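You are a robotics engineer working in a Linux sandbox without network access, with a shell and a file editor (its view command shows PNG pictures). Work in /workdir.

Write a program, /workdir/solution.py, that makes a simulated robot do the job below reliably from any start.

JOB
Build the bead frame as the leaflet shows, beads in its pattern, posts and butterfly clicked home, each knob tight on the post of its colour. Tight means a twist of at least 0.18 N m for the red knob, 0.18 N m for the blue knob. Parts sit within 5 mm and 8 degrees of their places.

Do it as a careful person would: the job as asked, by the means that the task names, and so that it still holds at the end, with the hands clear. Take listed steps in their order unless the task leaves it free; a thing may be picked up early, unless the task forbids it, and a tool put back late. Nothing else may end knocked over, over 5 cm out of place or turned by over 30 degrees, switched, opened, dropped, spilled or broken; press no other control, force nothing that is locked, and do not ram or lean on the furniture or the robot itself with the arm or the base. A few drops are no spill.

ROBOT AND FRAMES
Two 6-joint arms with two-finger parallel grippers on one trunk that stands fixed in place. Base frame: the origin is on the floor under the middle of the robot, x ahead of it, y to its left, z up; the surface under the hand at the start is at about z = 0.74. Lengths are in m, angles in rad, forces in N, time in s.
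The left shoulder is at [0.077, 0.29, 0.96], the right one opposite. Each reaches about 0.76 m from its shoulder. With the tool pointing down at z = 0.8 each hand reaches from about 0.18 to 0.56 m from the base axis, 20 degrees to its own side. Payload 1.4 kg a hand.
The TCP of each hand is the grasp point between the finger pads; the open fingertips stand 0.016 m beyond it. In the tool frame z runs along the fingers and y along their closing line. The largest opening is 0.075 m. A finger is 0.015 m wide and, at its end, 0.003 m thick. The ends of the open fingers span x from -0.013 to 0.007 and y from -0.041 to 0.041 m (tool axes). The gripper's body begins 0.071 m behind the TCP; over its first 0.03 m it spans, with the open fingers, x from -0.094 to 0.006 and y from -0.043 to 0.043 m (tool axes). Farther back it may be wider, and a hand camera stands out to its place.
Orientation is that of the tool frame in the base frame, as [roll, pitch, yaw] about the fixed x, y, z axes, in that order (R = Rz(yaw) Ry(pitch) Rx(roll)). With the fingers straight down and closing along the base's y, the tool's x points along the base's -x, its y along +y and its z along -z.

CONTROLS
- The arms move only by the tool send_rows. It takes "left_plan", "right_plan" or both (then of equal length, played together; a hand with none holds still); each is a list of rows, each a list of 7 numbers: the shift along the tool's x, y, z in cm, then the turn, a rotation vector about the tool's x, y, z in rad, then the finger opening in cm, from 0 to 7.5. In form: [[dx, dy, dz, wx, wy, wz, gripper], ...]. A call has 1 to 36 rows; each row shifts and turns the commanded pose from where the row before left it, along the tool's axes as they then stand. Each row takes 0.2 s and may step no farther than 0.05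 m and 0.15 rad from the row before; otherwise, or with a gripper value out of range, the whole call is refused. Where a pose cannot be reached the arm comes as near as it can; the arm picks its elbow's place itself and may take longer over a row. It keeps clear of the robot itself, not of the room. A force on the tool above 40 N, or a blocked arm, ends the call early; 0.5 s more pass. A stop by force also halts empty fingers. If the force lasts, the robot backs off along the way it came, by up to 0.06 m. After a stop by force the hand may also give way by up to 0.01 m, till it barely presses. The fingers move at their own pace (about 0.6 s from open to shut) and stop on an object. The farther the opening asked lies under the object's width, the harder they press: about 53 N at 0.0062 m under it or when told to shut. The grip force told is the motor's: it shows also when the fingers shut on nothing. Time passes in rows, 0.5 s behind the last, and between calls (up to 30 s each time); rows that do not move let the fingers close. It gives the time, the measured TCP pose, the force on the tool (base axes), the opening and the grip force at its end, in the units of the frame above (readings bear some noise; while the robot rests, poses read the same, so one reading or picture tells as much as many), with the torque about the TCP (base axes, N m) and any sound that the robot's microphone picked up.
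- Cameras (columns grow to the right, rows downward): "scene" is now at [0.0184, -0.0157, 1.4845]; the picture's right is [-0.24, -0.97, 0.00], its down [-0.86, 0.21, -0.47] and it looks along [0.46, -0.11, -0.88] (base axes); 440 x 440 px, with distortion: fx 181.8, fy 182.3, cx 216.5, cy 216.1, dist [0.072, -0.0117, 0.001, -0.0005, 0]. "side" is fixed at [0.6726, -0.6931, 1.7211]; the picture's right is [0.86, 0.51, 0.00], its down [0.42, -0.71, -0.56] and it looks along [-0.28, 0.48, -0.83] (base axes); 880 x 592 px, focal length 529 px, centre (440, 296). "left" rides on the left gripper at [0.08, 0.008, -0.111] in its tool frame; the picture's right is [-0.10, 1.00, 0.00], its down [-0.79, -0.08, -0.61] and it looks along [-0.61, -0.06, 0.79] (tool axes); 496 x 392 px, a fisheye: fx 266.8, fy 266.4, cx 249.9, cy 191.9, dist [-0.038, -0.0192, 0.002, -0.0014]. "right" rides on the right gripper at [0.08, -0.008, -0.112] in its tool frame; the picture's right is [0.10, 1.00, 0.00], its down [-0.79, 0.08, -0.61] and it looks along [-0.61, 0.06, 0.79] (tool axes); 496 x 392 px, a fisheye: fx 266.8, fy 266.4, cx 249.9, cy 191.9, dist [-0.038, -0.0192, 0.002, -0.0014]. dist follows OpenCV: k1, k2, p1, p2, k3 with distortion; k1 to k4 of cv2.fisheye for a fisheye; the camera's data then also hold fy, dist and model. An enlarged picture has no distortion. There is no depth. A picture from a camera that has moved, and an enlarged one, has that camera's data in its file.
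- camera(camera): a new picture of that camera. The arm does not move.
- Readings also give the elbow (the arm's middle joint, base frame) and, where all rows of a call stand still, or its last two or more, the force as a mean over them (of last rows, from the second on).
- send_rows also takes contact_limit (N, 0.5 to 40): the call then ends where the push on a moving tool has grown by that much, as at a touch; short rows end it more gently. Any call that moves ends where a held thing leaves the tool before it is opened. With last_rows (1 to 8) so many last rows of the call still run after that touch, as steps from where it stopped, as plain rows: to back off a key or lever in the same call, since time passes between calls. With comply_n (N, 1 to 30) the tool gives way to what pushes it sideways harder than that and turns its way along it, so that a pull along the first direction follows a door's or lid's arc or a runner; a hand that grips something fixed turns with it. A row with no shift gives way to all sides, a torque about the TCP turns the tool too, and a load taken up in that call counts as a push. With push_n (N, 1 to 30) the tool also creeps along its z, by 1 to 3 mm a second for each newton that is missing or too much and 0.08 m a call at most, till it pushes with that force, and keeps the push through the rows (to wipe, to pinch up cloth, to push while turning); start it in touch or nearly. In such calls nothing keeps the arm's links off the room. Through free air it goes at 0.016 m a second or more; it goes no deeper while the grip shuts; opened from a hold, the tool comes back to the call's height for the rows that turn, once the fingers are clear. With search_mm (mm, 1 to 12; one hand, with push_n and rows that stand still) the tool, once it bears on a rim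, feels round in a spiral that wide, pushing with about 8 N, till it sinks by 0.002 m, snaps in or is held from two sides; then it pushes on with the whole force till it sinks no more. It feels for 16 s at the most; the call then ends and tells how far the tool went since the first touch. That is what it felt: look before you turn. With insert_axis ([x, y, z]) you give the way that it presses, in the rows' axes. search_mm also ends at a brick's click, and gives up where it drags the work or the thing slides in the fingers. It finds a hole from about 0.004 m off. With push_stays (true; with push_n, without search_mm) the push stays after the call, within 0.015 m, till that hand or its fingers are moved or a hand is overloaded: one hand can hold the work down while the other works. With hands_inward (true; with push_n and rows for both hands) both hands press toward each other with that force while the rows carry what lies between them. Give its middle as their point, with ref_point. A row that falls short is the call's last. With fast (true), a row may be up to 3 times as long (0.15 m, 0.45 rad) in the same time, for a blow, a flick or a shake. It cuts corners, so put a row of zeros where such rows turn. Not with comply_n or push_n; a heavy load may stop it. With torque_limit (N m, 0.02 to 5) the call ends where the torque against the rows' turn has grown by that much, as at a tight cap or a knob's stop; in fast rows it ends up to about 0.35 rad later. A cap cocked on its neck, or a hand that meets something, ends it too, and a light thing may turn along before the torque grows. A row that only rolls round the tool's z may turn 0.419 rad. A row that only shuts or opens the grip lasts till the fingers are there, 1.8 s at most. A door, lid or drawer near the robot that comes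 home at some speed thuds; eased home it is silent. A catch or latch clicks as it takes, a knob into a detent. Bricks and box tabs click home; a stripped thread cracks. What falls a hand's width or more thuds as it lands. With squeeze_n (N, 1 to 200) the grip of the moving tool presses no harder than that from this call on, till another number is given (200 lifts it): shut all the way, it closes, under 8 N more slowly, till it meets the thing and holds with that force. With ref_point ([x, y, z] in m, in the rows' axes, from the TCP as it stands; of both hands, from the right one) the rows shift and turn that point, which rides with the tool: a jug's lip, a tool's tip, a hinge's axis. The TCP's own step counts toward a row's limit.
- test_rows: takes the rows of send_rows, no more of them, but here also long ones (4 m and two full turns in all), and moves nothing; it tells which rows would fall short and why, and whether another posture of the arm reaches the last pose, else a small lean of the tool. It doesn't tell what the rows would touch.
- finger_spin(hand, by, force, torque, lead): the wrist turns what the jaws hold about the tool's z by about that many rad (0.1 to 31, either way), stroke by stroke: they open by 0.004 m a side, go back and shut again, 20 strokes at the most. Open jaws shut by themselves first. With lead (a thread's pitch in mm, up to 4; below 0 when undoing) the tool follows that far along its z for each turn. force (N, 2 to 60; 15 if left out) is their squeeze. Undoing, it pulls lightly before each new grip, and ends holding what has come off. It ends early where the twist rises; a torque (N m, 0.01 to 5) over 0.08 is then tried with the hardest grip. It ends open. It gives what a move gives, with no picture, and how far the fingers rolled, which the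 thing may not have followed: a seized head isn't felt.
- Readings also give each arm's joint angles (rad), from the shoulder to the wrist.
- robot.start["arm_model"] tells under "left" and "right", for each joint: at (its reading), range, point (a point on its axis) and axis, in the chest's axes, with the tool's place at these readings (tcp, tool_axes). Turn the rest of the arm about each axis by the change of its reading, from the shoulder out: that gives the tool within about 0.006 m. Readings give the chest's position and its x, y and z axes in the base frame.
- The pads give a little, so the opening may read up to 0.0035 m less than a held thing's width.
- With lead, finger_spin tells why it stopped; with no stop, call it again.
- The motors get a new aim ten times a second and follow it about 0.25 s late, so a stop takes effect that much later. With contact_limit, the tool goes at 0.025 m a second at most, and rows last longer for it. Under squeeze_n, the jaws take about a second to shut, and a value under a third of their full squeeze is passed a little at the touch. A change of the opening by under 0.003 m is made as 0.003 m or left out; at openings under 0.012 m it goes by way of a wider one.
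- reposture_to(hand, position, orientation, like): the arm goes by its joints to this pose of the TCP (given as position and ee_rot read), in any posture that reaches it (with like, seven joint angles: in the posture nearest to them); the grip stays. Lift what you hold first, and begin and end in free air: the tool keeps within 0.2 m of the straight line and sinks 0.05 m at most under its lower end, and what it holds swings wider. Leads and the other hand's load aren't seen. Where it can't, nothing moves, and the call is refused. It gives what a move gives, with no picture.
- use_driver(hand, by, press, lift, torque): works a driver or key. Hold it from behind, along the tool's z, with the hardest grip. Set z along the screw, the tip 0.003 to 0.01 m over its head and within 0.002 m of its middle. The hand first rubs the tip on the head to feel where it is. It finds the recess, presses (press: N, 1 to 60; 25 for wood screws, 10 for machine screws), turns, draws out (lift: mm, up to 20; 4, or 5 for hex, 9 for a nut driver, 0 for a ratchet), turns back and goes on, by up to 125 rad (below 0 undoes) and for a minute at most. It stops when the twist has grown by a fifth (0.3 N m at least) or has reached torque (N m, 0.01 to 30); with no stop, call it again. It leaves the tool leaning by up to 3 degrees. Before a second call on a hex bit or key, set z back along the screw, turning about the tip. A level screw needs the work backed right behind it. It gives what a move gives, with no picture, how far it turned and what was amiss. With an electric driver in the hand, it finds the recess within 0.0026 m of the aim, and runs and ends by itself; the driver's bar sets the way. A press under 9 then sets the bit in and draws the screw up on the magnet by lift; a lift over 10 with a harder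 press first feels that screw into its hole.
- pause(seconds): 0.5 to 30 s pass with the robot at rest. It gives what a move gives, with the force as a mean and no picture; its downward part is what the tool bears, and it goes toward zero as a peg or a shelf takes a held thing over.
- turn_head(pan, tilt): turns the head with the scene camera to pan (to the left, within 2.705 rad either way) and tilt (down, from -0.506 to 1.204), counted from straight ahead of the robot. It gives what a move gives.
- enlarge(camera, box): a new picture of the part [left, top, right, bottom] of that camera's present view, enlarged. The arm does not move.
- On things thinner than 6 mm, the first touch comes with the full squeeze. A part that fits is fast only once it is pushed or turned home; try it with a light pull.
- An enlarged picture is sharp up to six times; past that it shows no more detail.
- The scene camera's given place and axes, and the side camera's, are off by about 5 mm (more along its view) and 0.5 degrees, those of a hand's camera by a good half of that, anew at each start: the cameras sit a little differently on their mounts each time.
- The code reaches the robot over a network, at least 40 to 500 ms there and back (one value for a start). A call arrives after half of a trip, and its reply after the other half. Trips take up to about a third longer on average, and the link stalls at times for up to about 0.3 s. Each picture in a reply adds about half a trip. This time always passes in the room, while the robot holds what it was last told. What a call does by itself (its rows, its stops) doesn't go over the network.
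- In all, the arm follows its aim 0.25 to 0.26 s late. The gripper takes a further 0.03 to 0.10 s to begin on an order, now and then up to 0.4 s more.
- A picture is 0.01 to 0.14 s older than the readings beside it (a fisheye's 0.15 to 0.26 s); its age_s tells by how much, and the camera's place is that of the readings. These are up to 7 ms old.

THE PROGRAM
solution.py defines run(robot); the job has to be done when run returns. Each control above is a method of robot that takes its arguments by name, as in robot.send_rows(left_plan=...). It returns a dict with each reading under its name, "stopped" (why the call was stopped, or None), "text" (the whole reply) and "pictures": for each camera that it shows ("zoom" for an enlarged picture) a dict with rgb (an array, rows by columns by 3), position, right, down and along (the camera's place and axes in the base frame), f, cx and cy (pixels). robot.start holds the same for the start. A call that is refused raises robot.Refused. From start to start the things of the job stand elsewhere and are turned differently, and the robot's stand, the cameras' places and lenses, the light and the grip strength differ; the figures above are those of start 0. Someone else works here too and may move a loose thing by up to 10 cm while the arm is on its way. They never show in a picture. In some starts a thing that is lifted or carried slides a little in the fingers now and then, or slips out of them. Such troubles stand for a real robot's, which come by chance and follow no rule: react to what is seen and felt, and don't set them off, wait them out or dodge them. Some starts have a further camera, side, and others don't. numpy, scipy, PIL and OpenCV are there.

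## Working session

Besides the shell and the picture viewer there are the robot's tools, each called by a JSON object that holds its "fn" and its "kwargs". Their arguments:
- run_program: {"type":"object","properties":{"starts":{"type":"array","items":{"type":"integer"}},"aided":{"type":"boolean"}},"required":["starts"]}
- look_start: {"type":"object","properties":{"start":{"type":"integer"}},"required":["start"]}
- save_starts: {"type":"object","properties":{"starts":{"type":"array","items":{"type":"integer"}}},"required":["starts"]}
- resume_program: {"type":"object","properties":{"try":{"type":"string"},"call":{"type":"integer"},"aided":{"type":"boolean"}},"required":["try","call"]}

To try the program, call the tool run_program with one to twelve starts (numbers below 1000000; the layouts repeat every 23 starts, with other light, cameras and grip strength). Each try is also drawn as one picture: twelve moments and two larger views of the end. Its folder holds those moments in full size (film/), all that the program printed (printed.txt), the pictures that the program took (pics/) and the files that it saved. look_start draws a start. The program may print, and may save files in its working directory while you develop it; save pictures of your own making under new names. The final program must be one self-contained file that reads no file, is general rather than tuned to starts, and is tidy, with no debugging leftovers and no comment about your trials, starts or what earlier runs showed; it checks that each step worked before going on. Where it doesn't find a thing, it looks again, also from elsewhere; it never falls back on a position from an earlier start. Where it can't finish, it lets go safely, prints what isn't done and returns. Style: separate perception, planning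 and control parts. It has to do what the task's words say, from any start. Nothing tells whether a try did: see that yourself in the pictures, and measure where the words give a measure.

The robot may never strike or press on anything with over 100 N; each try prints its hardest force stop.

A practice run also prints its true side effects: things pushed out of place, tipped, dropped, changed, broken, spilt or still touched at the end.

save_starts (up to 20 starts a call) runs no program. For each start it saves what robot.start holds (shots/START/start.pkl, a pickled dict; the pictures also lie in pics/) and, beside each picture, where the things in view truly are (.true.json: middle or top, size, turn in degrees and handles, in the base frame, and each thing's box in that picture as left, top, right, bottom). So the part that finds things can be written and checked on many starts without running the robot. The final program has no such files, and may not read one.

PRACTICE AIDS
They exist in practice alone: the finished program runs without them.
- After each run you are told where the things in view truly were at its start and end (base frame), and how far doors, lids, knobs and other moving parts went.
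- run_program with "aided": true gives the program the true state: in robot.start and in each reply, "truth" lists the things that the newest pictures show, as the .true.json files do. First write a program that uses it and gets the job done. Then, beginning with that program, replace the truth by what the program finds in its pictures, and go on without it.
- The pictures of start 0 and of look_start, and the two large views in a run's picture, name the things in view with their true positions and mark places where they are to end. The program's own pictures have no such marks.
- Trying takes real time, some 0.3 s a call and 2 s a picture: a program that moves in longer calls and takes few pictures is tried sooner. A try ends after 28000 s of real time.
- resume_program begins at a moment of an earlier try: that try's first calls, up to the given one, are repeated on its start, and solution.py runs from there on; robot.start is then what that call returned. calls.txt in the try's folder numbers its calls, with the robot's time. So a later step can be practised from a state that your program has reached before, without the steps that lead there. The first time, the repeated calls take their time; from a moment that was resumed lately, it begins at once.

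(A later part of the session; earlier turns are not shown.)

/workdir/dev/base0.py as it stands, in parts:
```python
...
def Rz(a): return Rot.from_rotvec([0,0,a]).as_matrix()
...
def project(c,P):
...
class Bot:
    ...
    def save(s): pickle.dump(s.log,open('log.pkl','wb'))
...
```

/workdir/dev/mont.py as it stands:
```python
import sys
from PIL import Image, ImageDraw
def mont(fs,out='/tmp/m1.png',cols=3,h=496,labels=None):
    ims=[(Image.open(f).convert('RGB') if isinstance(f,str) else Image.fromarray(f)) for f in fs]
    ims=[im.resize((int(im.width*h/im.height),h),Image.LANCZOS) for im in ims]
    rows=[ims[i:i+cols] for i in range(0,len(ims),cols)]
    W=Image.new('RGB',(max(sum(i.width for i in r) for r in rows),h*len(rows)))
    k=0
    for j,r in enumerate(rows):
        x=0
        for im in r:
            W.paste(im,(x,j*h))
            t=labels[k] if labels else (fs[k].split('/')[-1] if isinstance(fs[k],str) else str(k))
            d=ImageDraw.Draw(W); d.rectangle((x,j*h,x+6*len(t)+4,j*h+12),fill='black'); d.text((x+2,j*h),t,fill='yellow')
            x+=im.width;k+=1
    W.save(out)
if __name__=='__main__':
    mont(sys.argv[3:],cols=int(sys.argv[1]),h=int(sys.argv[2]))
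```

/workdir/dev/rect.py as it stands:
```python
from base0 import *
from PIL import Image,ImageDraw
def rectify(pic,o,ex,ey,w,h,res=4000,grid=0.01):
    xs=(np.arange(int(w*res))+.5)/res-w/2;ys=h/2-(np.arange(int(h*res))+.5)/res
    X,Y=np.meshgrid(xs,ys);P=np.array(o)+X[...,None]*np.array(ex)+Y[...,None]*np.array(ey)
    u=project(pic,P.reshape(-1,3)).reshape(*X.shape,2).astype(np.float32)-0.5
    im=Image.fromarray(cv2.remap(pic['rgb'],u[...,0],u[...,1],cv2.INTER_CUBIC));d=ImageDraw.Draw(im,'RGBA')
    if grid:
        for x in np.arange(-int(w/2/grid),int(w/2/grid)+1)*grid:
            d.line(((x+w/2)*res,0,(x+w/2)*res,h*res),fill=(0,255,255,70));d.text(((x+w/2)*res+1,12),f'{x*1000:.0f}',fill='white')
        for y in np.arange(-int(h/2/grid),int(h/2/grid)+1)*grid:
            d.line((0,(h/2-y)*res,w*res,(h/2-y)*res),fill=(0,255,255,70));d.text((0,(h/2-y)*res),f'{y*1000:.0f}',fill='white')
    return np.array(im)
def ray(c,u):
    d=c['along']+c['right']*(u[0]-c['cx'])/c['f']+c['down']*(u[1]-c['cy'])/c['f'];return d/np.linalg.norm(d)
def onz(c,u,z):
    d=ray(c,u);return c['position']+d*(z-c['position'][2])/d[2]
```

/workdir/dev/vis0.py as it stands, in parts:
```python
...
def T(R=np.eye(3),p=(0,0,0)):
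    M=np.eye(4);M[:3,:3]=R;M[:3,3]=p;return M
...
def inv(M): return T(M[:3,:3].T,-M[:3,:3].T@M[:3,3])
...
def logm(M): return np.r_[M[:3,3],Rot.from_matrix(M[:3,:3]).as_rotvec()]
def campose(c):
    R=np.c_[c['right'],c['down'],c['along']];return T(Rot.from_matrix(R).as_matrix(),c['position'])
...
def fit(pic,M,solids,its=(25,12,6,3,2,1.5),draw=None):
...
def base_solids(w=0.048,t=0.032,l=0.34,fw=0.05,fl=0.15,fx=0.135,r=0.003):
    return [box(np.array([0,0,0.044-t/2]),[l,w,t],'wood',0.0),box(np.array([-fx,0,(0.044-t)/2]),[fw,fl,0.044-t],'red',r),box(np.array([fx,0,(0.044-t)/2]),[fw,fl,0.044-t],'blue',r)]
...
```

{"fn": "run_program", "kwargs": {"starts": [1,2,3,4,5,6,7,8,9,10,11,12]}}

```text
start 1: the program ran to its end; ended at 10 s after 8 calls; force stops 0; side effects: none; picture: runs/009_start1/film.png
truly, at the start (base frame, m): frame base middle [0.53, -0.114, 0.762], turned 82.0 degrees; wooden rod middle [0.591, 0.268, 0.827], turned -176.0 degrees; wooden rod middle [0.595, 0.203, 0.827], turned -176.0 degrees; wooden rod middle [0.599, 0.138, 0.827], turned -176.0 degrees; ball bead middle [0.501, 0.338, 0.757], turned -65.0 degrees; ball bead middle [0.511, 0.15, 0.757], turned 37.0 degrees; ball bead middle [0.316, 0.402, 0.757], turned 58.0 degrees; cube bead middle [0.309, 0.036, 0.757], turned 39.0 degrees; cube bead middle [0.327, 0.259, 0.757], turned -159.0 degrees; cube bead middle [0.307, 0.143, 0.757], turned -140.0 degrees; drum bead middle [0.333, -0.132, 0.757], turned 73.0 degrees; drum bead middle [0.758, 0.271, 0.757], turned 165.0 degrees; drum bead middle [0.405, 0.326, 0.757], turned 107.0 degrees; top rail middle [0.368, -0.516, 0.754], turned 78.0 degrees; red post middle [0.638, -0.368, 0.843], turned -108.0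 degrees; red knob middle [0.375, -0.223, 0.75], turned -75.0 degrees
truly, at the end (base frame, m): frame base middle [0.53, -0.114, 0.762], turned 82.0 degrees; wooden rod middle [0.591, 0.268, 0.827], turned -176.0 degrees; wooden rod middle [0.595, 0.203, 0.827], turned -176.0 degrees; wooden rod middle [0.599, 0.138, 0.827], turned -176.0 degrees; ball bead middle [0.501, 0.338, 0.757], turned -65.0 degrees; ball bead middle [0.511, 0.15, 0.757], turned 37.0 degrees; ball bead middle [0.316, 0.402, 0.757], turned 58.0 degrees; cube bead middle [0.309, 0.036, 0.757], turned 39.0 degrees; cube bead middle [0.327, 0.259, 0.757], turned -159.0 degrees; cube bead middle [0.307, 0.143, 0.757], turned -140.0 degrees; drum bead middle [0.333, -0.132, 0.757], turned 73.0 degrees; drum bead middle [0.758, 0.271, 0.757], turned 165.0 degrees; drum bead middle [0.405, 0.326, 0.757], turned 107.0 degrees; top rail middle [0.368, -0.516, 0.754], turned 78.0 degrees; red post middle [0.638, -0.368, 0.843], turned -108.0 degrees; red knob middle [0.375, -0.223, 0.75], turned -75.0 degrees

start 2: the program ran to its end; ended at 12 s after 8 calls; force stops 0; side effects: none; picture: runs/009_start2/film.png
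truly, at the start (base frame, m): frame base middle [0.397, -0.229, 0.762], turned -3.0 degrees; wooden rod middle [0.515, 0.044, 0.827], turned -170.0 degrees; wooden rod middle [0.526, -0.02, 0.827], turned -170.0 degrees; wooden rod middle [0.537, -0.084, 0.827], turned -170.0 degrees; ball bead middle [0.323, -0.059, 0.757], turned -130.0 degrees; ball bead middle [0.241, -0.101, 0.757], turned -122.0 degrees; ball bead middle [0.425, 0.229, 0.757], turned -168.0 degrees; cube bead middle [0.254, 0.199, 0.757], turned -141.0 degrees; cube bead middle [0.563, 0.207, 0.757], turned 59.0 degrees; cube bead middle [0.43, 0.056, 0.757], turned -93.0 degrees; drum bead middle [0.421, 0.116, 0.757], turned 86.0 degrees; drum bead middle [0.317, 0.091, 0.757], turned -46.0 degrees; drum bead middle [0.343, 0.193, 0.757], turned -90.0 degrees; top rail middle [0.288, -0.575, 0.754], turned -73.0 degrees; red post middle [0.429, -0.578, 0.843], turned -75.0 degrees; red knob middle [0.48, -0.386, 0.75], turned 78.0 degrees
truly, at the end (base frame, m): frame base middle [0.397, -0.229, 0.762], turned -3.0 degrees; wooden rod middle [0.515, 0.044, 0.827], turned -170.0 degrees; wooden rod middle [0.526, -0.02, 0.827], turned -170.0 degrees; wooden rod middle [0.537, -0.084, 0.827], turned -170.0 degrees; ball bead middle [0.323, -0.059, 0.757], turned -130.0 degrees; ball bead middle [0.241, -0.101, 0.757], turned -122.0 degrees; ball bead middle [0.425, 0.229, 0.757], turned -168.0 degrees; cube bead middle [0.254, 0.199, 0.757], turned -141.0 degrees; cube bead middle [0.563, 0.207, 0.757], turned 59.0 degrees; cube bead middle [0.43, 0.056, 0.757], turned -93.0 degrees; drum bead middle [0.421, 0.116, 0.757], turned 86.0 degrees; drum bead middle [0.317, 0.091, 0.757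], turned -46.0 degrees; drum bead middle [0.343, 0.193, 0.757], turned -90.0 degrees; top rail middle [0.288, -0.575, 0.754], turned -73.0 degrees; red post middle [0.429, -0.578, 0.843], turned -75.0 degrees; red knob middle [0.48, -0.386, 0.75], turned 78.0 degrees

start 3: the program ran to its end; ended at 13 s after 8 calls; force stops 0; side effects: none; picture: runs/009_start3/film.png
truly, at the start (base frame, m): frame base middle [0.488, -0.017, 0.762], turned 98.0 degrees; wooden rod middle [0.668, 0.381, 0.827], turned -153.0 degrees; wooden rod middle [0.697, 0.324, 0.827], turned -153.0 degrees; wooden rod middle [0.727, 0.266, 0.827], turned -153.0 degrees; ball bead middle [0.326, 0.005, 0.757], turned -149.0 degrees; ball bead middle [0.451, 0.473, 0.757], turned 8.0 degrees; ball bead middle [0.435, 0.389, 0.757], turned 85.0 degrees; cube bead middle [0.52, 0.416, 0.757], turned 6.0 degrees; cube bead middle [0.351, 0.266, 0.757], turned 168.0 degrees; cube bead middle [0.3, -0.088, 0.757], turned -104.0 degrees; drum bead middle [0.298, 0.173, 0.757], turned -86.0 degrees; drum bead middle [0.414, 0.302, 0.757], turned -174.0 degrees; drum bead middle [0.379, 0.497, 0.757], turned -129.0 degrees; top rail middle [0.345, -0.296, 0.754], turned -91.0 degrees; red post middle [0.555, -0.284, 0.843], turned -106.0 degrees; red knob middle [0.267, -0.169, 0.75], turned 67.0 degrees
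truly, at the end (base frame, m): frame base middle [0.488, -0.017, 0.762], turned 98.0 degrees; wooden rod middle [0.668, 0.381, 0.827], turned -153.0 degrees; wooden rod middle [0.697, 0.324, 0.827], turned -153.0 degrees; wooden rod middle [0.727, 0.266, 0.827], turned -153.0 degrees; ball bead middle [0.326, 0.005, 0.757], turned -149.0 degrees; ball bead middle [0.451, 0.473, 0.757], turned 8.0 degrees; ball bead middle [0.435, 0.389, 0.757], turned 85.0 degrees; cube bead middle [0.52, 0.416, 0.757], turned 6.0 degrees; cube bead middle [0.351, 0.266, 0.757], turned 168.0 degrees; cube bead middle [0.3, -0.088, 0.757], turned -104.0 degrees; drum bead middle [0.298, 0.173, 0.757], turned -86.0 degrees; drum bead middle [0.414, 0.302, 0.757], turned -174.0 degrees; drum bead middle [0.379, 0.497, 0.757], turned -129.0 degrees; top rail middle [0.345, -0.296, 0.754], turned -91.0 degrees; red post middle [0.555, -0.284, 0.843], turned -106.0 degrees; red knob middle [0.267, -0.169, 0.75], turned 67.0 degrees

start 4: the program ran to its end; ended at 13 s after 8 calls; force stops 0; side effects: none; picture: runs/009_start4/film.png
truly, at the start (base frame, m): frame base middle [0.51, -0.037, 0.762], turned 104.0 degrees; wooden rod middle [0.544, 0.338, 0.827], turned 174.0 degrees; wooden rod middle [0.537, 0.274, 0.827], turned 174.0 degrees; wooden rod middle [0.529, 0.209, 0.827], turned 174.0 degrees; ball bead middle [0.277, 0.05, 0.757], turned -77.0 degrees; ball bead middle [0.399, 0.215, 0.757], turned -15.0 degrees; ball bead middle [0.311, 0.293, 0.757], turned -34.0 degrees; cube bead middle [0.285, 0.115, 0.757], turned 180.0 degrees; cube bead middle [0.415, 0.307, 0.757], turned -39.0 degrees; cube bead middle [0.305, -0.021, 0.757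], turned 146.0 degrees; drum bead middle [0.547, 0.484, 0.757], turned 35.0 degrees; drum bead middle [0.447, 0.442, 0.757], turned -147.0 degrees; drum bead middle [0.757, 0.368, 0.757], turned -14.0 degrees; top rail middle [0.35, -0.389, 0.754], turned 91.0 degrees; red post middle [0.55, -0.282, 0.843], turned -83.0 degrees; red knob middle [0.465, -0.509, 0.75], turned -15.0 degrees
truly, at the end (base frame, m): frame base middle [0.51, -0.037, 0.762], turned 104.0 degrees; wooden rod middle [0.544, 0.338, 0.827], turned 174.0 degrees; wooden rod middle [0.537, 0.274, 0.827], turned 174.0 degrees; wooden rod middle [0.529, 0.209, 0.827], turned 174.0 degrees; ball bead middle [0.277, 0.05, 0.757], turned -77.0 degrees; ball bead middle [0.399, 0.215, 0.757], turned -15.0 degrees; ball bead middle [0.311, 0.293, 0.757], turned -34.0 degrees; cube bead middle [0.285, 0.115, 0.757], turned 180.0 degrees; cube bead middle [0.415, 0.307, 0.757], turned -39.0 degrees; cube bead middle [0.305, -0.021, 0.757], turned 146.0 degrees; drum bead middle [0.547, 0.484, 0.757], turned 35.0 degrees; drum bead middle [0.447, 0.442, 0.757], turned -147.0 degrees; drum bead middle [0.757, 0.368, 0.757], turned -14.0 degrees; top rail middle [0.35, -0.389, 0.754], turned 91.0 degrees; red post middle [0.55, -0.282, 0.843], turned -83.0 degrees; red knob middle [0.465, -0.509, 0.75], turned -15.0 degrees

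start 5: the program ran to its end; ended at 11 s after 8 calls; force stops 0; side effects: none; picture: runs/009_start5/film.png
truly, at the start (base frame, m): frame base middle [0.5, -0.155, 0.762], turned -90.0 degrees; wooden rod middle [0.524, 0.215, 0.827], turned -176.0 degrees; wooden rod middle [0.528, 0.151, 0.827], turned -176.0 degrees; wooden rod middle [0.533, 0.086, 0.827], turned -176.0 degrees; ball bead middle [0.366, 0.024, 0.757], turned -60.0 degrees; ball bead middle [0.3, -0.244, 0.757], turned 114.0 degrees; ball bead middle [0.441, 0.234, 0.757], turned 67.0 degrees; cube bead middle [0.386, 0.092, 0.757], turned -115.0 degrees; cube bead middle [0.336, 0.268, 0.757], turned -137.0 degrees; cube bead middle [0.62, -0.172, 0.757], turned 94.0 degrees; drum bead middle [0.331, 0.351, 0.757], turned -168.0 degrees; drum bead middle [0.374, -0.051, 0.757], turned -147.0 degrees; drum bead middle [0.613, 0.233, 0.757], turned 16.0 degrees; top rail middle [0.426, -0.564, 0.754], turned 86.0 degrees; red post middle [0.518, -0.455, 0.843], turned -65.0 degrees; red knob middle [0.701, -0.45, 0.75], turned 111.0 degrees
truly, at the end (base frame, m): frame base middle [0.5, -0.155, 0.762], turned -90.0 degrees; wooden rod middle [0.524, 0.215, 0.827], turned -176.0 degrees; wooden rod middle [0.528, 0.151, 0.827], turned -176.0 degrees; wooden rod middle [0.533, 0.086, 0.827], turned -176.0 degrees; ball bead middle [0.366, 0.024, 0.757], turned -60.0 degrees; ball bead middle [0.3, -0.244, 0.757], turned 114.0 degrees; ball bead middle [0.441, 0.234, 0.757], turned 67.0 degrees; cube bead middle [0.386, 0.092, 0.757], turned -115.0 degrees; cube bead middle [0.336, 0.268, 0.757], turned -137.0 degrees; cube bead middle [0.62, -0.172, 0.757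], turned 94.0 degrees; drum bead middle [0.331, 0.351, 0.757], turned -168.0 degrees; drum bead middle [0.374, -0.051, 0.757], turned -147.0 degrees; drum bead middle [0.613, 0.233, 0.757], turned 16.0 degrees; top rail middle [0.426, -0.564, 0.754], turned 86.0 degrees; red post middle [0.518, -0.455, 0.843], turned -65.0 degrees; red knob middle [0.701, -0.45, 0.75], turned 111.0 degrees

start 6: the program ran to its end; ended at 13 s after 8 calls; force stops 0; side effects: none; picture: runs/009_start6/film.png
truly, at the start (base frame, m): frame base middle [0.487, -0.041, 0.762], turned -95.0 degrees; wooden rod middle [0.563, 0.322, 0.827], turned -176.0 degrees; wooden rod middle [0.567, 0.258, 0.827], turned -176.0 degrees; wooden rod middle [0.571, 0.193, 0.827], turned -176.0 degrees; ball bead middle [0.43, 0.478, 0.757], turned 12.0 degrees; ball bead middle [0.325, 0.043, 0.757], turned -67.0 degrees; ball bead middle [0.447, 0.256, 0.757], turned 179.0 degrees; cube bead middle [0.284, 0.195, 0.757], turned -62.0 degrees; cube bead middle [0.361, 0.192, 0.757], turned 75.0 degrees; cube bead middle [0.456, 0.371, 0.757], turned -93.0 degrees; drum bead middle [0.326, -0.058, 0.757], turned -54.0 degrees; drum bead middle [0.369, 0.327, 0.757], turned -137.0 degrees; drum bead middle [0.691, 0.261, 0.757], turned 88.0 degrees; top rail middle [0.345, -0.453, 0.754], turned 104.0 degrees; red post middle [0.649, -0.335, 0.843], turned -103.0 degrees; red knob middle [0.468, -0.293, 0.75], turned -156.0 degrees
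truly, at the end (base frame, m): frame base middle [0.487, -0.041, 0.762], turned -95.0 degrees; wooden rod middle [0.563, 0.322, 0.827], turned -176.0 degrees; wooden rod middle [0.567, 0.258, 0.827], turned -176.0 degrees; wooden rod middle [0.571, 0.193, 0.827], turned -176.0 degrees; ball bead middle [0.43, 0.478, 0.757], turned 12.0 degrees; ball bead middle [0.325, 0.043, 0.757], turned -67.0 degrees; ball bead middle [0.447, 0.256, 0.757], turned 179.0 degrees; cube bead middle [0.284, 0.195, 0.757], turned -62.0 degrees; cube bead middle [0.361, 0.192, 0.757], turned 75.0 degrees; cube bead middle [0.456, 0.371, 0.757], turned -93.0 degrees; drum bead middle [0.326, -0.058, 0.757], turned -54.0 degrees; drum bead middle [0.369, 0.327, 0.757], turned -137.0 degrees; drum bead middle [0.691, 0.261, 0.757], turned 88.0 degrees; top rail middle [0.345, -0.453, 0.754], turned 104.0 degrees; red post middle [0.649, -0.335, 0.843], turned -103.0 degrees; red knob middle [0.468, -0.293, 0.75], turned -156.0 degrees

start 7: the program ran to its end; ended at 11 s after 8 calls; force stops 0; side effects: none; picture: runs/009_start7/film.png
truly, at the start (base frame, m): frame base middle [0.466, -0.116, 0.762], turned -91.0 degrees; wooden rod middle [0.442, 0.24, 0.827], turned 158.0 degrees; wooden rod middle [0.418, 0.179, 0.827], turned 158.0 degrees; wooden rod middle [0.394, 0.119, 0.827], turned 158.0 degrees; ball bead middle [0.298, 0.134, 0.757], turned 110.0 degrees; ball bead middle [0.252, -0.052, 0.757], turned 47.0 degrees; ball bead middle [0.267, 0.226, 0.757], turned 163.0 degrees; cube bead middle [0.358, 0.362, 0.757], turned -141.0 degrees; cube bead middle [0.676, 0.222, 0.757], turned -49.0 degrees; cube bead middle [0.335, -0.061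, 0.757], turned 141.0 degrees; drum bead middle [0.257, 0.302, 0.757], turned 29.0 degrees; drum bead middle [0.328, 0.019, 0.757], turned 149.0 degrees; drum bead middle [0.575, 0.398, 0.757], turned -57.0 degrees; top rail middle [0.318, -0.437, 0.754], turned -97.0 degrees; red post middle [0.583, -0.384, 0.843], turned -118.0 degrees; red knob middle [0.235, -0.379, 0.75], turned 8.0 degrees
truly, at the end (base frame, m): frame base middle [0.466, -0.116, 0.762], turned -91.0 degrees; wooden rod middle [0.442, 0.24, 0.827], turned 158.0 degrees; wooden rod middle [0.418, 0.179, 0.827], turned 158.0 degrees; wooden rod middle [0.394, 0.119, 0.827], turned 158.0 degrees; ball bead middle [0.298, 0.134, 0.757], turned 110.0 degrees; ball bead middle [0.252, -0.052, 0.757], turned 47.0 degrees; ball bead middle [0.267, 0.226, 0.757], turned 163.0 degrees; cube bead middle [0.358, 0.362, 0.757], turned -141.0 degrees; cube bead middle [0.676, 0.222, 0.757], turned -49.0 degrees; cube bead middle [0.335, -0.061, 0.757], turned 141.0 degrees; drum bead middle [0.257, 0.302, 0.757], turned 29.0 degrees; drum bead middle [0.328, 0.019, 0.757], turned 149.0 degrees; drum bead middle [0.575, 0.398, 0.757], turned -57.0 degrees; top rail middle [0.318, -0.437, 0.754], turned -97.0 degrees; red post middle [0.583, -0.384, 0.843], turned -118.0 degrees; red knob middle [0.235, -0.379, 0.75], turned 8.0 degrees

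start 8: the program ran to its end; ended at 11 s after 8 calls; force stops 0; side effects: none; picture: runs/009_start8/film.png
truly, at the start (base frame, m): frame base middle [0.299, -0.36, 0.762], turned 93.0 degrees; wooden rod middle [0.466, 0.005, 0.827], turned -176.0 degrees; wooden rod middle [0.471, -0.059, 0.827], turned -176.0 degrees; wooden rod middle [0.475, -0.124, 0.827], turned -176.0 degrees; ball bead middle [0.26, -0.123, 0.757], turned -52.0 degrees; ball bead middle [0.513, -0.278, 0.757], turned 117.0 degrees; ball bead middle [0.337, 0.171, 0.757], turned 170.0 degrees; cube bead middle [0.328, -0.105, 0.757], turned 174.0 degrees; cube bead middle [0.659, -0.036, 0.757], turned 119.0 degrees; cube bead middle [0.39, -0.101, 0.757], turned 32.0 degrees; drum bead middle [0.372, 0.0, 0.757], turned 141.0 degrees; drum bead middle [0.673, 0.053, 0.757], turned 166.0 degrees; drum bead middle [0.239, 0.104, 0.757], turned -49.0 degrees; top rail middle [0.24, -0.727, 0.754], turned 104.0 degrees; red post middle [0.448, -0.649, 0.843], turned -83.0 degrees; red knob middle [0.528, -0.4, 0.75], turned 86.0 degrees
truly, at the end (base frame, m): frame base middle [0.299, -0.36, 0.762], turned 93.0 degrees; wooden rod middle [0.466, 0.005, 0.827], turned -176.0 degrees; wooden rod middle [0.471, -0.059, 0.827], turned -176.0 degrees; wooden rod middle [0.475, -0.124, 0.827], turned -176.0 degrees; ball bead middle [0.26, -0.123, 0.757], turned -52.0 degrees; ball bead middle [0.513, -0.278, 0.757], turned 117.0 degrees; ball bead middle [0.337, 0.171, 0.757], turned 170.0 degrees; cube bead middle [0.328, -0.105, 0.757], turned 174.0 degrees; cube bead middle [0.659, -0.036, 0.757], turned 119.0 degrees; cube bead middle [0.39, -0.101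, 0.757], turned 32.0 degrees; drum bead middle [0.372, 0.0, 0.757], turned 141.0 degrees; drum bead middle [0.673, 0.053, 0.757], turned 166.0 degrees; drum bead middle [0.239, 0.104, 0.757], turned -49.0 degrees; top rail middle [0.24, -0.727, 0.754], turned 104.0 degrees; red post middle [0.448, -0.649, 0.843], turned -83.0 degrees; red knob middle [0.528, -0.4, 0.75], turned 86.0 degrees

start 9: the program ran to its end; ended at 11 s after 8 calls; force stops 0; side effects: none; picture: runs/009_start9/film.png
truly, at the start (base frame, m): frame base middle [0.533, -0.158, 0.762], turned -92.0 degrees; wooden rod middle [0.566, 0.207, 0.827], turned 176.0 degrees; wooden rod middle [0.562, 0.143, 0.827], turned 176.0 degrees; wooden rod middle [0.558, 0.078, 0.827], turned 176.0 degrees; ball bead middle [0.466, 0.215, 0.757], turned 95.0 degrees; ball bead middle [0.4, -0.011, 0.757], turned 23.0 degrees; ball bead middle [0.32, -0.087, 0.757], turned -142.0 degrees; cube bead middle [0.341, 0.242, 0.757], turned 69.0 degrees; cube bead middle [0.451, 0.099, 0.757], turned -60.0 degrees; cube bead middle [0.754, 0.15, 0.757], turned 131.0 degrees; drum bead middle [0.382, 0.177, 0.757], turned -179.0 degrees; drum bead middle [0.367, 0.099, 0.757], turned 168.0 degrees; drum bead middle [0.412, 0.322, 0.757], turned -15.0 degrees; top rail middle [0.351, -0.381, 0.754], turned -100.0 degrees; red post middle [0.469, -0.461, 0.843], turned -85.0 degrees; red knob middle [0.52, -0.394, 0.75], turned 86.0 degrees
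truly, at the end (base frame, m): frame base middle [0.533, -0.158, 0.762], turned -92.0 degrees; wooden rod middle [0.566, 0.207, 0.827], turned 176.0 degrees; wooden rod middle [0.562, 0.143, 0.827], turned 176.0 degrees; wooden rod middle [0.558, 0.078, 0.827], turned 176.0 degrees; ball bead middle [0.466, 0.215, 0.757], turned 95.0 degrees; ball bead middle [0.4, -0.011, 0.757], turned 23.0 degrees; ball bead middle [0.32, -0.087, 0.757], turned -142.0 degrees; cube bead middle [0.341, 0.242, 0.757], turned 69.0 degrees; cube bead middle [0.451, 0.099, 0.757], turned -60.0 degrees; cube bead middle [0.754, 0.15, 0.757], turned 131.0 degrees; drum bead middle [0.382, 0.177, 0.757], turned -179.0 degrees; drum bead middle [0.367, 0.099, 0.757], turned 168.0 degrees; drum bead middle [0.412, 0.322, 0.757], turned -15.0 degrees; top rail middle [0.351, -0.381, 0.754], turned -100.0 degrees; red post middle [0.469, -0.461, 0.843], turned -85.0 degrees; red knob middle [0.52, -0.394, 0.75], turned 86.0 degrees

start 10: the program ran to its end; ended at 12 s after 8 calls; force stops 0; side effects: none; picture: runs/009_start10/film.png
truly, at the start (base frame, m): frame base middle [0.479, -0.146, 0.762], turned -93.0 degrees; wooden rod middle [0.451, 0.241, 0.827], turned -171.0 degrees; wooden rod middle [0.461, 0.177, 0.827], turned -171.0 degrees; wooden rod middle [0.472, 0.113, 0.827], turned -171.0 degrees; ball bead middle [0.346, 0.067, 0.757], turned 172.0 degrees; ball bead middle [0.347, 0.319, 0.757], turned -75.0 degrees; ball bead middle [0.241, 0.111, 0.757], turned 87.0 degrees; cube bead middle [0.267, 0.006, 0.757], turned -138.0 degrees; cube bead middle [0.421, 0.35, 0.757], turned -49.0 degrees; cube bead middle [0.327, 0.159, 0.757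], turned 106.0 degrees; drum bead middle [0.322, -0.087, 0.757], turned -134.0 degrees; drum bead middle [0.252, 0.275, 0.757], turned 118.0 degrees; drum bead middle [0.242, 0.2, 0.757], turned -115.0 degrees; top rail middle [0.297, -0.394, 0.754], turned -85.0 degrees; red post middle [0.481, -0.444, 0.843], turned -91.0 degrees; red knob middle [0.574, -0.514, 0.75], turned 59.0 degrees
truly, at the end (base frame, m): frame base middle [0.479, -0.146, 0.762], turned -93.0 degrees; wooden rod middle [0.451, 0.241, 0.827], turned -171.0 degrees; wooden rod middle [0.461, 0.177, 0.827], turned -171.0 degrees; wooden rod middle [0.472, 0.113, 0.827], turned -171.0 degrees; ball bead middle [0.346, 0.067, 0.757], turned 172.0 degrees; ball bead middle [0.347, 0.319, 0.757], turned -75.0 degrees; ball bead middle [0.241, 0.111, 0.757], turned 87.0 degrees; cube bead middle [0.267, 0.006, 0.757], turned -138.0 degrees; cube bead middle [0.421, 0.35, 0.757], turned -49.0 degrees; cube bead middle [0.327, 0.159, 0.757], turned 106.0 degrees; drum bead middle [0.322, -0.087, 0.757], turned -134.0 degrees; drum bead middle [0.252, 0.275, 0.757], turned 118.0 degrees; drum bead middle [0.242, 0.2, 0.757], turned -115.0 degrees; top rail middle [0.297, -0.394, 0.754], turned -85.0 degrees; red post middle [0.481, -0.444, 0.843], turned -91.0 degrees; red knob middle [0.574, -0.514, 0.75], turned 59.0 degrees

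start 11: the program ran to its end; ended at 9 s after 8 calls; force stops 0; side effects: none; picture: runs/009_start11/film.png
truly, at the start (base frame, m): frame base middle [0.52, -0.086, 0.762], turned -96.0 degrees; wooden rod middle [0.575, 0.303, 0.827], turned 177.0 degrees; wooden rod middle [0.571, 0.238, 0.827], turned 177.0 degrees; wooden rod middle [0.568, 0.173, 0.827], turned 177.0 degrees; ball bead middle [0.44, 0.356, 0.757], turned -124.0 degrees; ball bead middle [0.367, 0.057, 0.757], turned 78.0 degrees; ball bead middle [0.47, 0.198, 0.757], turned -95.0 degrees; cube bead middle [0.371, -0.044, 0.757], turned 162.0 degrees; cube bead middle [0.395, 0.438, 0.757], turned 154.0 degrees; cube bead middle [0.283, -0.106, 0.757], turned -13.0 degrees; drum bead middle [0.383, -0.149, 0.757], turned 107.0 degrees; drum bead middle [0.394, 0.274, 0.757], turned -32.0 degrees; drum bead middle [0.737, 0.282, 0.757], turned -85.0 degrees; top rail middle [0.34, -0.473, 0.754], turned -69.0 degrees; red post middle [0.48, -0.4, 0.843], turned -68.0 degrees; red knob middle [0.77, -0.416, 0.75], turned -33.0 degrees
truly, at the end (base frame, m): frame base middle [0.52, -0.086, 0.762], turned -96.0 degrees; wooden rod middle [0.575, 0.303, 0.827], turned 177.0 degrees; wooden rod middle [0.571, 0.238, 0.827], turned 177.0 degrees; wooden rod middle [0.568, 0.173, 0.827], turned 177.0 degrees; ball bead middle [0.44, 0.356, 0.757], turned -124.0 degrees; ball bead middle [0.367, 0.057, 0.757], turned 78.0 degrees; ball bead middle [0.47, 0.198, 0.757], turned -95.0 degrees; cube bead middle [0.371, -0.044, 0.757], turned 162.0 degrees; cube bead middle [0.395, 0.438, 0.757], turned 154.0 degrees; cube bead middle [0.283, -0.106, 0.757], turned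 -13.0 degrees; drum bead middle [0.383, -0.149, 0.757], turned 107.0 degrees; drum bead middle [0.394, 0.274, 0.757], turned -32.0 degrees; drum bead middle [0.737, 0.282, 0.757], turned -85.0 degrees; top rail middle [0.34, -0.473, 0.754], turned -69.0 degrees; red post middle [0.48, -0.4, 0.843], turned -68.0 degrees; red knob middle [0.77, -0.416, 0.75], turned -33.0 degrees

start 12: the program ran to its end; ended at 12 s after 8 calls; force stops 0; side effects: none; picture: runs/009_start12/film.png
truly, at the start (base frame, m): frame base middle [0.437, -0.207, 0.762], turned 15.0 degrees; wooden rod middle [0.58, 0.185, 0.827], turned 180.0 degrees; wooden rod middle [0.58, 0.12, 0.827], turned 180.0 degrees; wooden rod middle [0.58, 0.055, 0.827], turned 180.0 degrees; ball bead middle [0.299, 0.271, 0.757], turned 118.0 degrees; ball bead middle [0.482, 0.024, 0.757], turned -126.0 degrees; ball bead middle [0.726, 0.202, 0.757], turned 31.0 degrees; cube bead middle [0.41, 0.138, 0.757], turned -124.0 degrees; cube bead middle [0.427, 0.223, 0.757], turned 11.0 degrees; cube bead middle [0.315, 0.092, 0.757], turned -54.0 degrees; drum bead middle [0.408, 0.051, 0.757], turned 156.0 degrees; drum bead middle [0.385, 0.295, 0.757], turned 108.0 degrees; drum bead middle [0.493, 0.282, 0.757], turned -111.0 degrees; top rail middle [0.364, -0.551, 0.754], turned -89.0 degrees; red post middle [0.591, -0.386, 0.843], turned -103.0 degrees; red knob middle [0.439, -0.535, 0.75], turned -18.0 degrees
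truly, at the end (base frame, m): frame base middle [0.437, -0.207, 0.762], turned 15.0 degrees; wooden rod middle [0.58, 0.185, 0.827], turned 180.0 degrees; wooden rod middle [0.58, 0.12, 0.827], turned 180.0 degrees; wooden rod middle [0.58, 0.055, 0.827], turned 180.0 degrees; ball bead middle [0.299, 0.271, 0.757], turned 118.0 degrees; ball bead middle [0.482, 0.024, 0.757], turned -126.0 degrees; ball bead middle [0.726, 0.202, 0.757], turned 31.0 degrees; cube bead middle [0.41, 0.138, 0.757], turned -124.0 degrees; cube bead middle [0.427, 0.223, 0.757], turned 11.0 degrees; cube bead middle [0.315, 0.092, 0.757], turned -54.0 degrees; drum bead middle [0.408, 0.051, 0.757], turned 156.0 degrees; drum bead middle [0.385, 0.295, 0.757], turned 108.0 degrees; drum bead middle [0.493, 0.282, 0.757], turned -111.0 degrees; top rail middle [0.364, -0.551, 0.754], turned -89.0 degrees; red post middle [0.591, -0.386, 0.843], turned -103.0 degrees; red knob middle [0.439, -0.535, 0.75], turned -18.0 degrees
```

```bash
ls /workdir/runs
```

```text
002_start1
004_start0
005_start0
006_start0
007_start0
008_start0
009_start1
009_start10
009_start11
009_start12
009_start2
009_start3
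009_start4
009_start5
009_start6
009_start7
009_start8
009_start9
```

```bash
cd /workdir/dev; python3 - <<'EOF'
from rect import *
from mont import mont
import json,glob
ims=[]
for s in range(1,13):
    L=pickle.load(open(f'/workdir/runs/009_start{s}/log.pkl','rb'))
    ims.append(L[4]['pic']['rgb'][20:300,60:400])
mont(ims,cols=4,h=330,labels=[str(i) for i in range(1,13)])
EOF
```

```text
(no output)
```

View /tmp/m1.png

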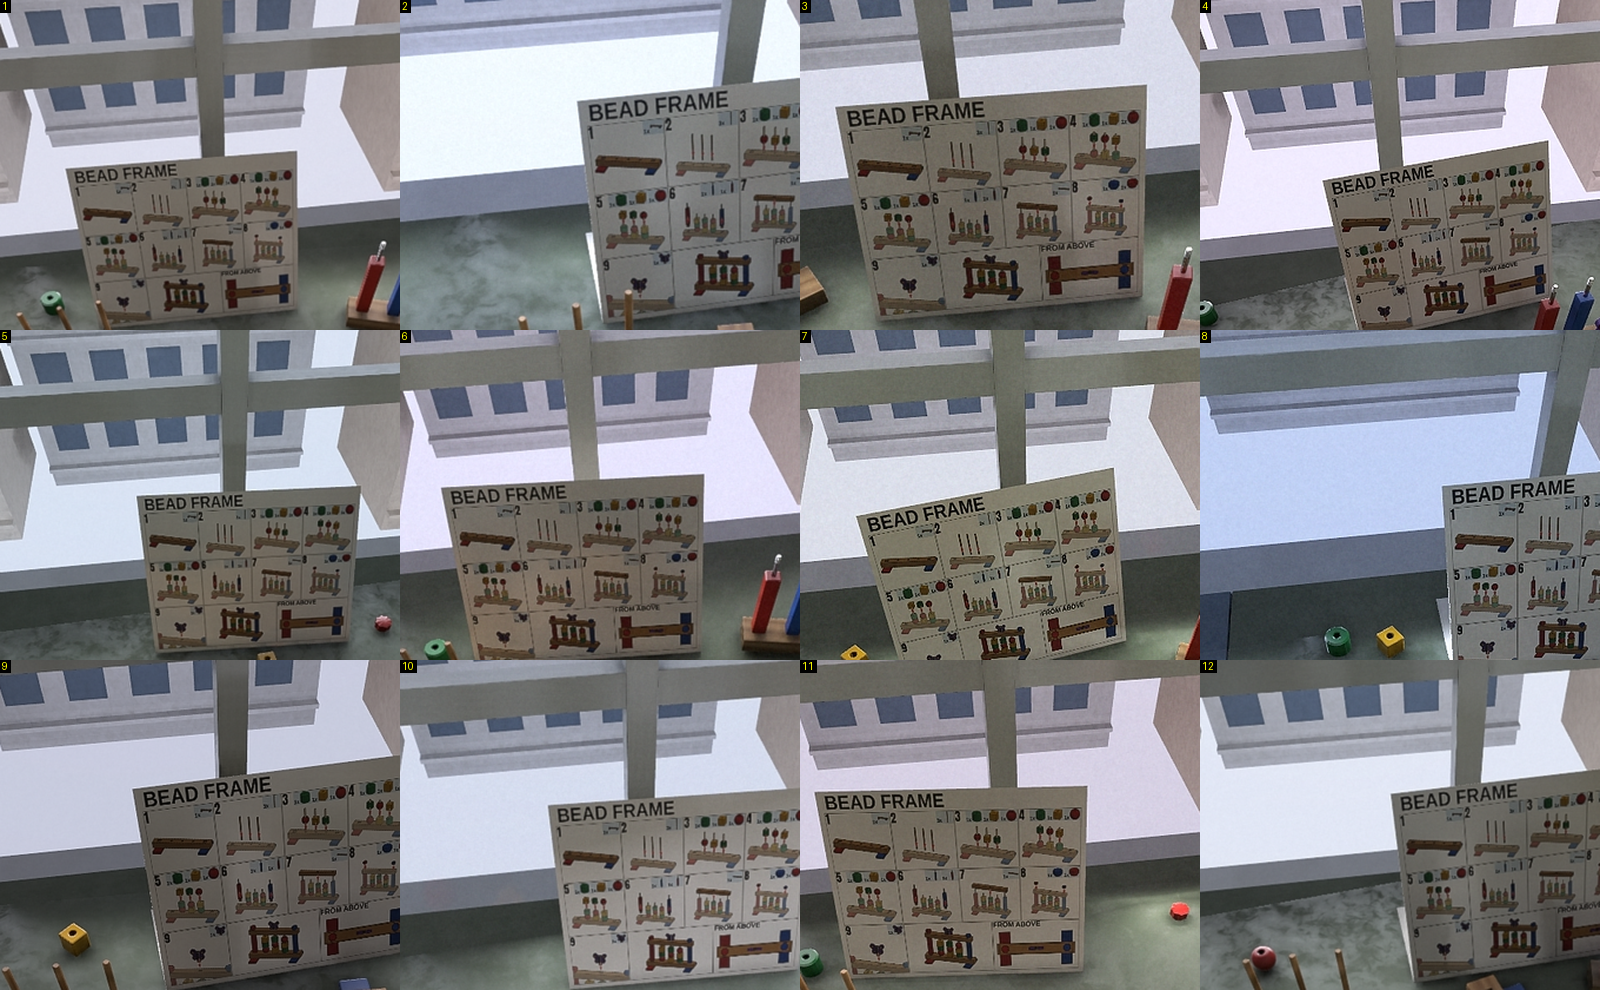

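```bash
cd /workdir/dev; export OMP_NUM_THREADS=1; python3 - <<'EOF'
from rect import *
import json,glob
import matplotlib
EOF
python3 - <<'EOF'
from rect import *
import json,glob
from PIL import Image,ImageDraw
im=Image.new('RGB',(1400,700),'white');dr=ImageDraw.Draw(im)
fs=[]
for s in range(23):
    d=pickle.load(open(f'/workdir/shots/{s}/start.pkl','rb'));fs.append((round(d['pictures']['scene']['f']),round(d['pictures']['left']['f']),d['pictures']['scene']['rgb'].shape[:2],d['pictures']['left']['rgb'].shape[:2]))
    for cam in ('scene','left','right'):
        pic=d['pictures'][cam];rgb=pic['rgb'].astype(float)
        if cam=='scene':
            hsv=cv2.cvtColor(pic['rgb'],cv2.COLOR_RGB2HSV);reg=rgb[300:,100:340].reshape(-1,3)
        else: reg=rgb[270:380,150:350].reshape(-1,3)
        reg=reg[(reg.max(1)<230)&(reg.min(1)>25)]
        wb=np.median(np.log(reg/reg[:,1:2]),0)
        pts=[]
        for t in json.load(open(f'/workdir/shots/{s}/pics/000_{cam}.true.json'))['things']:
            col={'ball bead':'red','cube bead':'gold','drum bead':'green','frame base':'brown','top rail':'brown','red post':'red','red knob':'red'}.get(t['name'])
            if not col: continue
            c=np.array(t['centre']);a=np.radians(t['yaw']);ex=np.array([np.cos(a),np.sin(a),0]);ey=np.array([-ex[1],ex[0],0])
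            if t['name']=='frame base': pts+=[(c+ex*.1+[0,0,.02],col),(c-ex*.03+[0,0,.02],col),(c+ex*.135+ey*.055-[0,0,.01],'blue'),(c+ex*.135-ey*.055-[0,0,.01],'blue')]
            elif t['name']=='top rail': pts+=[(c+ex*.07+[0,0,.01],col),(c-ex*.07+[0,0,.01],col)]
            else: pts+=[(c-[0,0,.005],col)]
        for x in (0.3,0.45,0.6):
            for y in (-0.2,0,0.2): pts.append((np.array([x,y,.74]),'grey'))
        for P,col in pts:
            u=project(pic,P)[0].astype(int)
            if not(3<u[0]<rgb.shape[1]-3 and 3<u[1]<rgb.shape[0]-3): continue
            v=rgb[u[1]-1:u[1]+2,u[0]-1:u[0]+2].reshape(-1,3).mean(0)
            for k,w in enumerate((np.zeros(3),wb)):
                r,g,b=v*np.exp(-w);S=r+g+b+10
                x=(r-(g+b)/2)/S;y=(g-b)*0.866/S
                X=300+k*700+x*500;Y=380-y*500;dr.ellipse((X-2,Y-2,X+2,Y+2),fill=col if cam=='scene' else None,outline=col)
for k in(0,1):
    for a in range(0,360,15): dr.line((300+k*700,380,300+k*700+330*np.cos(np.radians(a)),380-330*np.sin(np.radians(a))),fill=(200,200,200));dr.text((300+k*700+290*np.cos(np.radians(a)),380-290*np.sin(np.radians(a))),str(a),fill='black')
    for r in(.1,.2,.3,.4): dr.ellipse((300+k*700-r*500,380-r*500,300+k*700+r*500,380+r*500),outline=(200,200,200))
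im.save('/tmp/m1.png');print(fs)
EOF
```

```text
[(182, 267, (440, 440), (392, 496)), (158, 267, (440, 440), (392, 496)), (221, 267, (440, 440), (392, 496)), (212, 267, (440, 440), (392, 496)), (159, 267, (440, 440), (392, 496)), (155, 267, (440, 440), (392, 496)), (173, 267, (440, 440), (392, 496)), (173, 267, (440, 440), (392, 496)), (190, 267, (440, 440), (392, 496)), (200, 267, (440, 440), (392, 496)), (182, 267, (440, 440), (392, 496)), (186, 267, (440, 440), (392, 496)), (186, 267, (440, 440), (392, 496)), (221, 267, (440, 440), (392, 496)), (158, 267, (440, 440), (392, 496)), (181, 267, (440, 440), (392, 496)), (190, 267, (440, 440), (392, 496)), (155, 267, (440, 440), (392, 496)), (210, 267, (440, 440), (392, 496)), (161, 267, (440, 440), (392, 496)), (189, 267, (440, 440), (392, 496)), (174, 267, (440, 440), (392, 496)), (159, 267, (440, 440), (392, 496))]Traceback (most recent call last):
  File "<stdin>", line 3, in <module>
ModuleNotFoundError: No module named 'matplotlib'
```

View /tmp/m1.png

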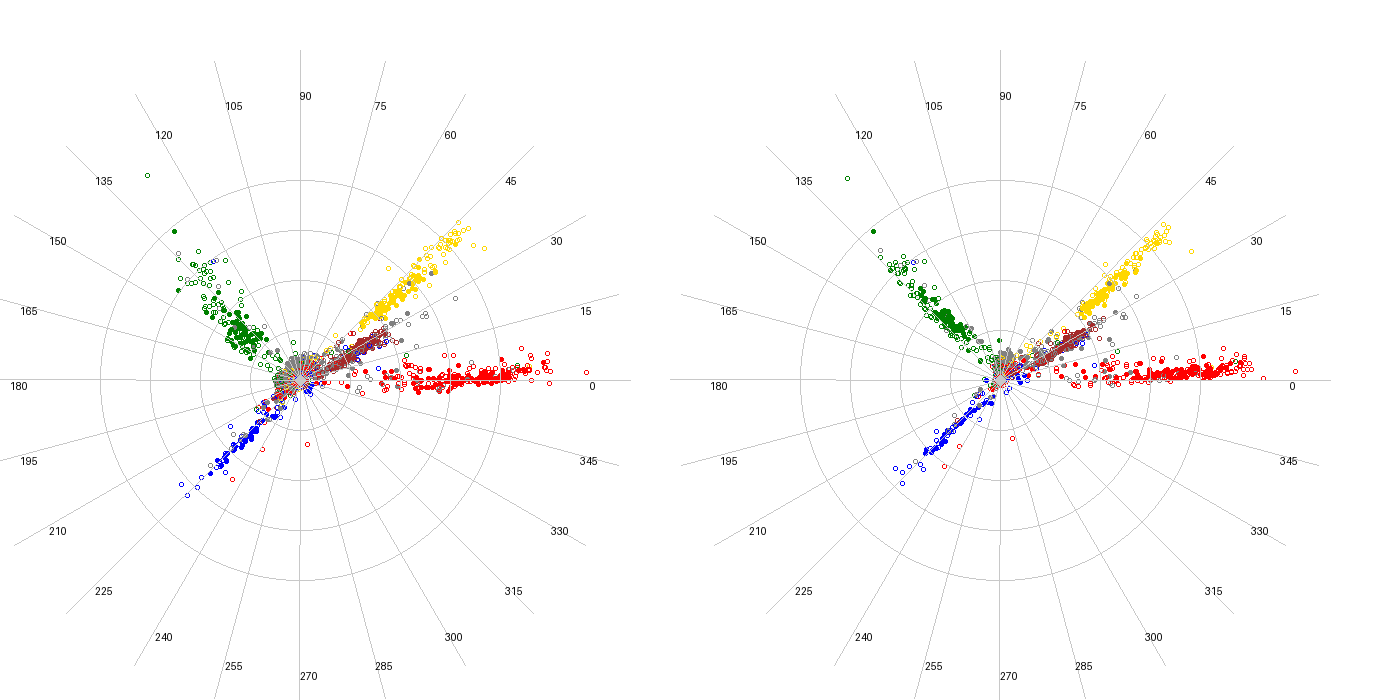

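```bash
cd /workdir/dev
export OMP_NUM_THREADS=1; cat > geo.py <<'EOF'
from vis0 import *
from rect import *
L=pickle.load(open('/workdir/runs/007_start0/log.pkl','rb'));M=pickle.load(open('/workdir/runs/008_start0/log.pkl','rb'))
B=T(Rz(np.radians(-91)),[0.468,-0.183,0.74]);S=base_solids(w=0.05,fw=0.048,r=0.0035)
corr={}
for name,i in(('scene',0),('side',11)):
    pic=L[i]['pic'];C=campose(pic);m,H,r,U=fit(pic,inv(C)@B,S,its=(12,8,6,3,2,1.5));corr[name]=B@inv(m)
    # keep the given position (5 mm prior), fix rotation only through the fit
    print(name,logm(inv(C)@corr[name]))
def fixed(e):
    p=dict(e['pic']);C=corr[e['name']];p['position']=C[:3,3];p['right'],p['down'],p['along']=C[:3,:3].T;return p
EOF
python3 - <<'EOF'
from geo import *
a=np.radians(-101);ex=np.array([np.cos(a),np.sin(a),0]);ey=np.array([-ex[1],ex[0],0]);ez=np.array([0,0,1.])
o=np.array([0.524,-0.452,0.85])
r1=rectify(fixed(M[1]),o+ex*0.07,ex,ez,0.25,0.24,res=3300)
r2=rectify(fixed(M[3]),o+ex*0.14-ey*0.005-ez*0.05,ex,ez,0.1,0.1,res=7920,grid=0.005)
r3=rectify(fixed(L[15]),o*[1,1,0]+ex*0.07+ez*0.77,ex,ey,0.25,0.09,res=3300)
r4=rectify(fixed(M[2]),o*[1,1,0]+ez*0.92,ex,ez,0.1,0.0375*2,res=7920,grid=0.005)[100:100+r3.shape[0]]
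Image.fromarray(np.vstack([np.hstack([r1[:792],r2[:792]]),np.hstack([r3,r4])])).save('/tmp/m1.png')
EOF
```

```text
scene [ 0.0016 -0.0029  0.0045  0.0018 -0.0029  0.0062]
side [-0.0076 -0.0185 -0.0027 -0.013   0.0071 -0.0027]
```

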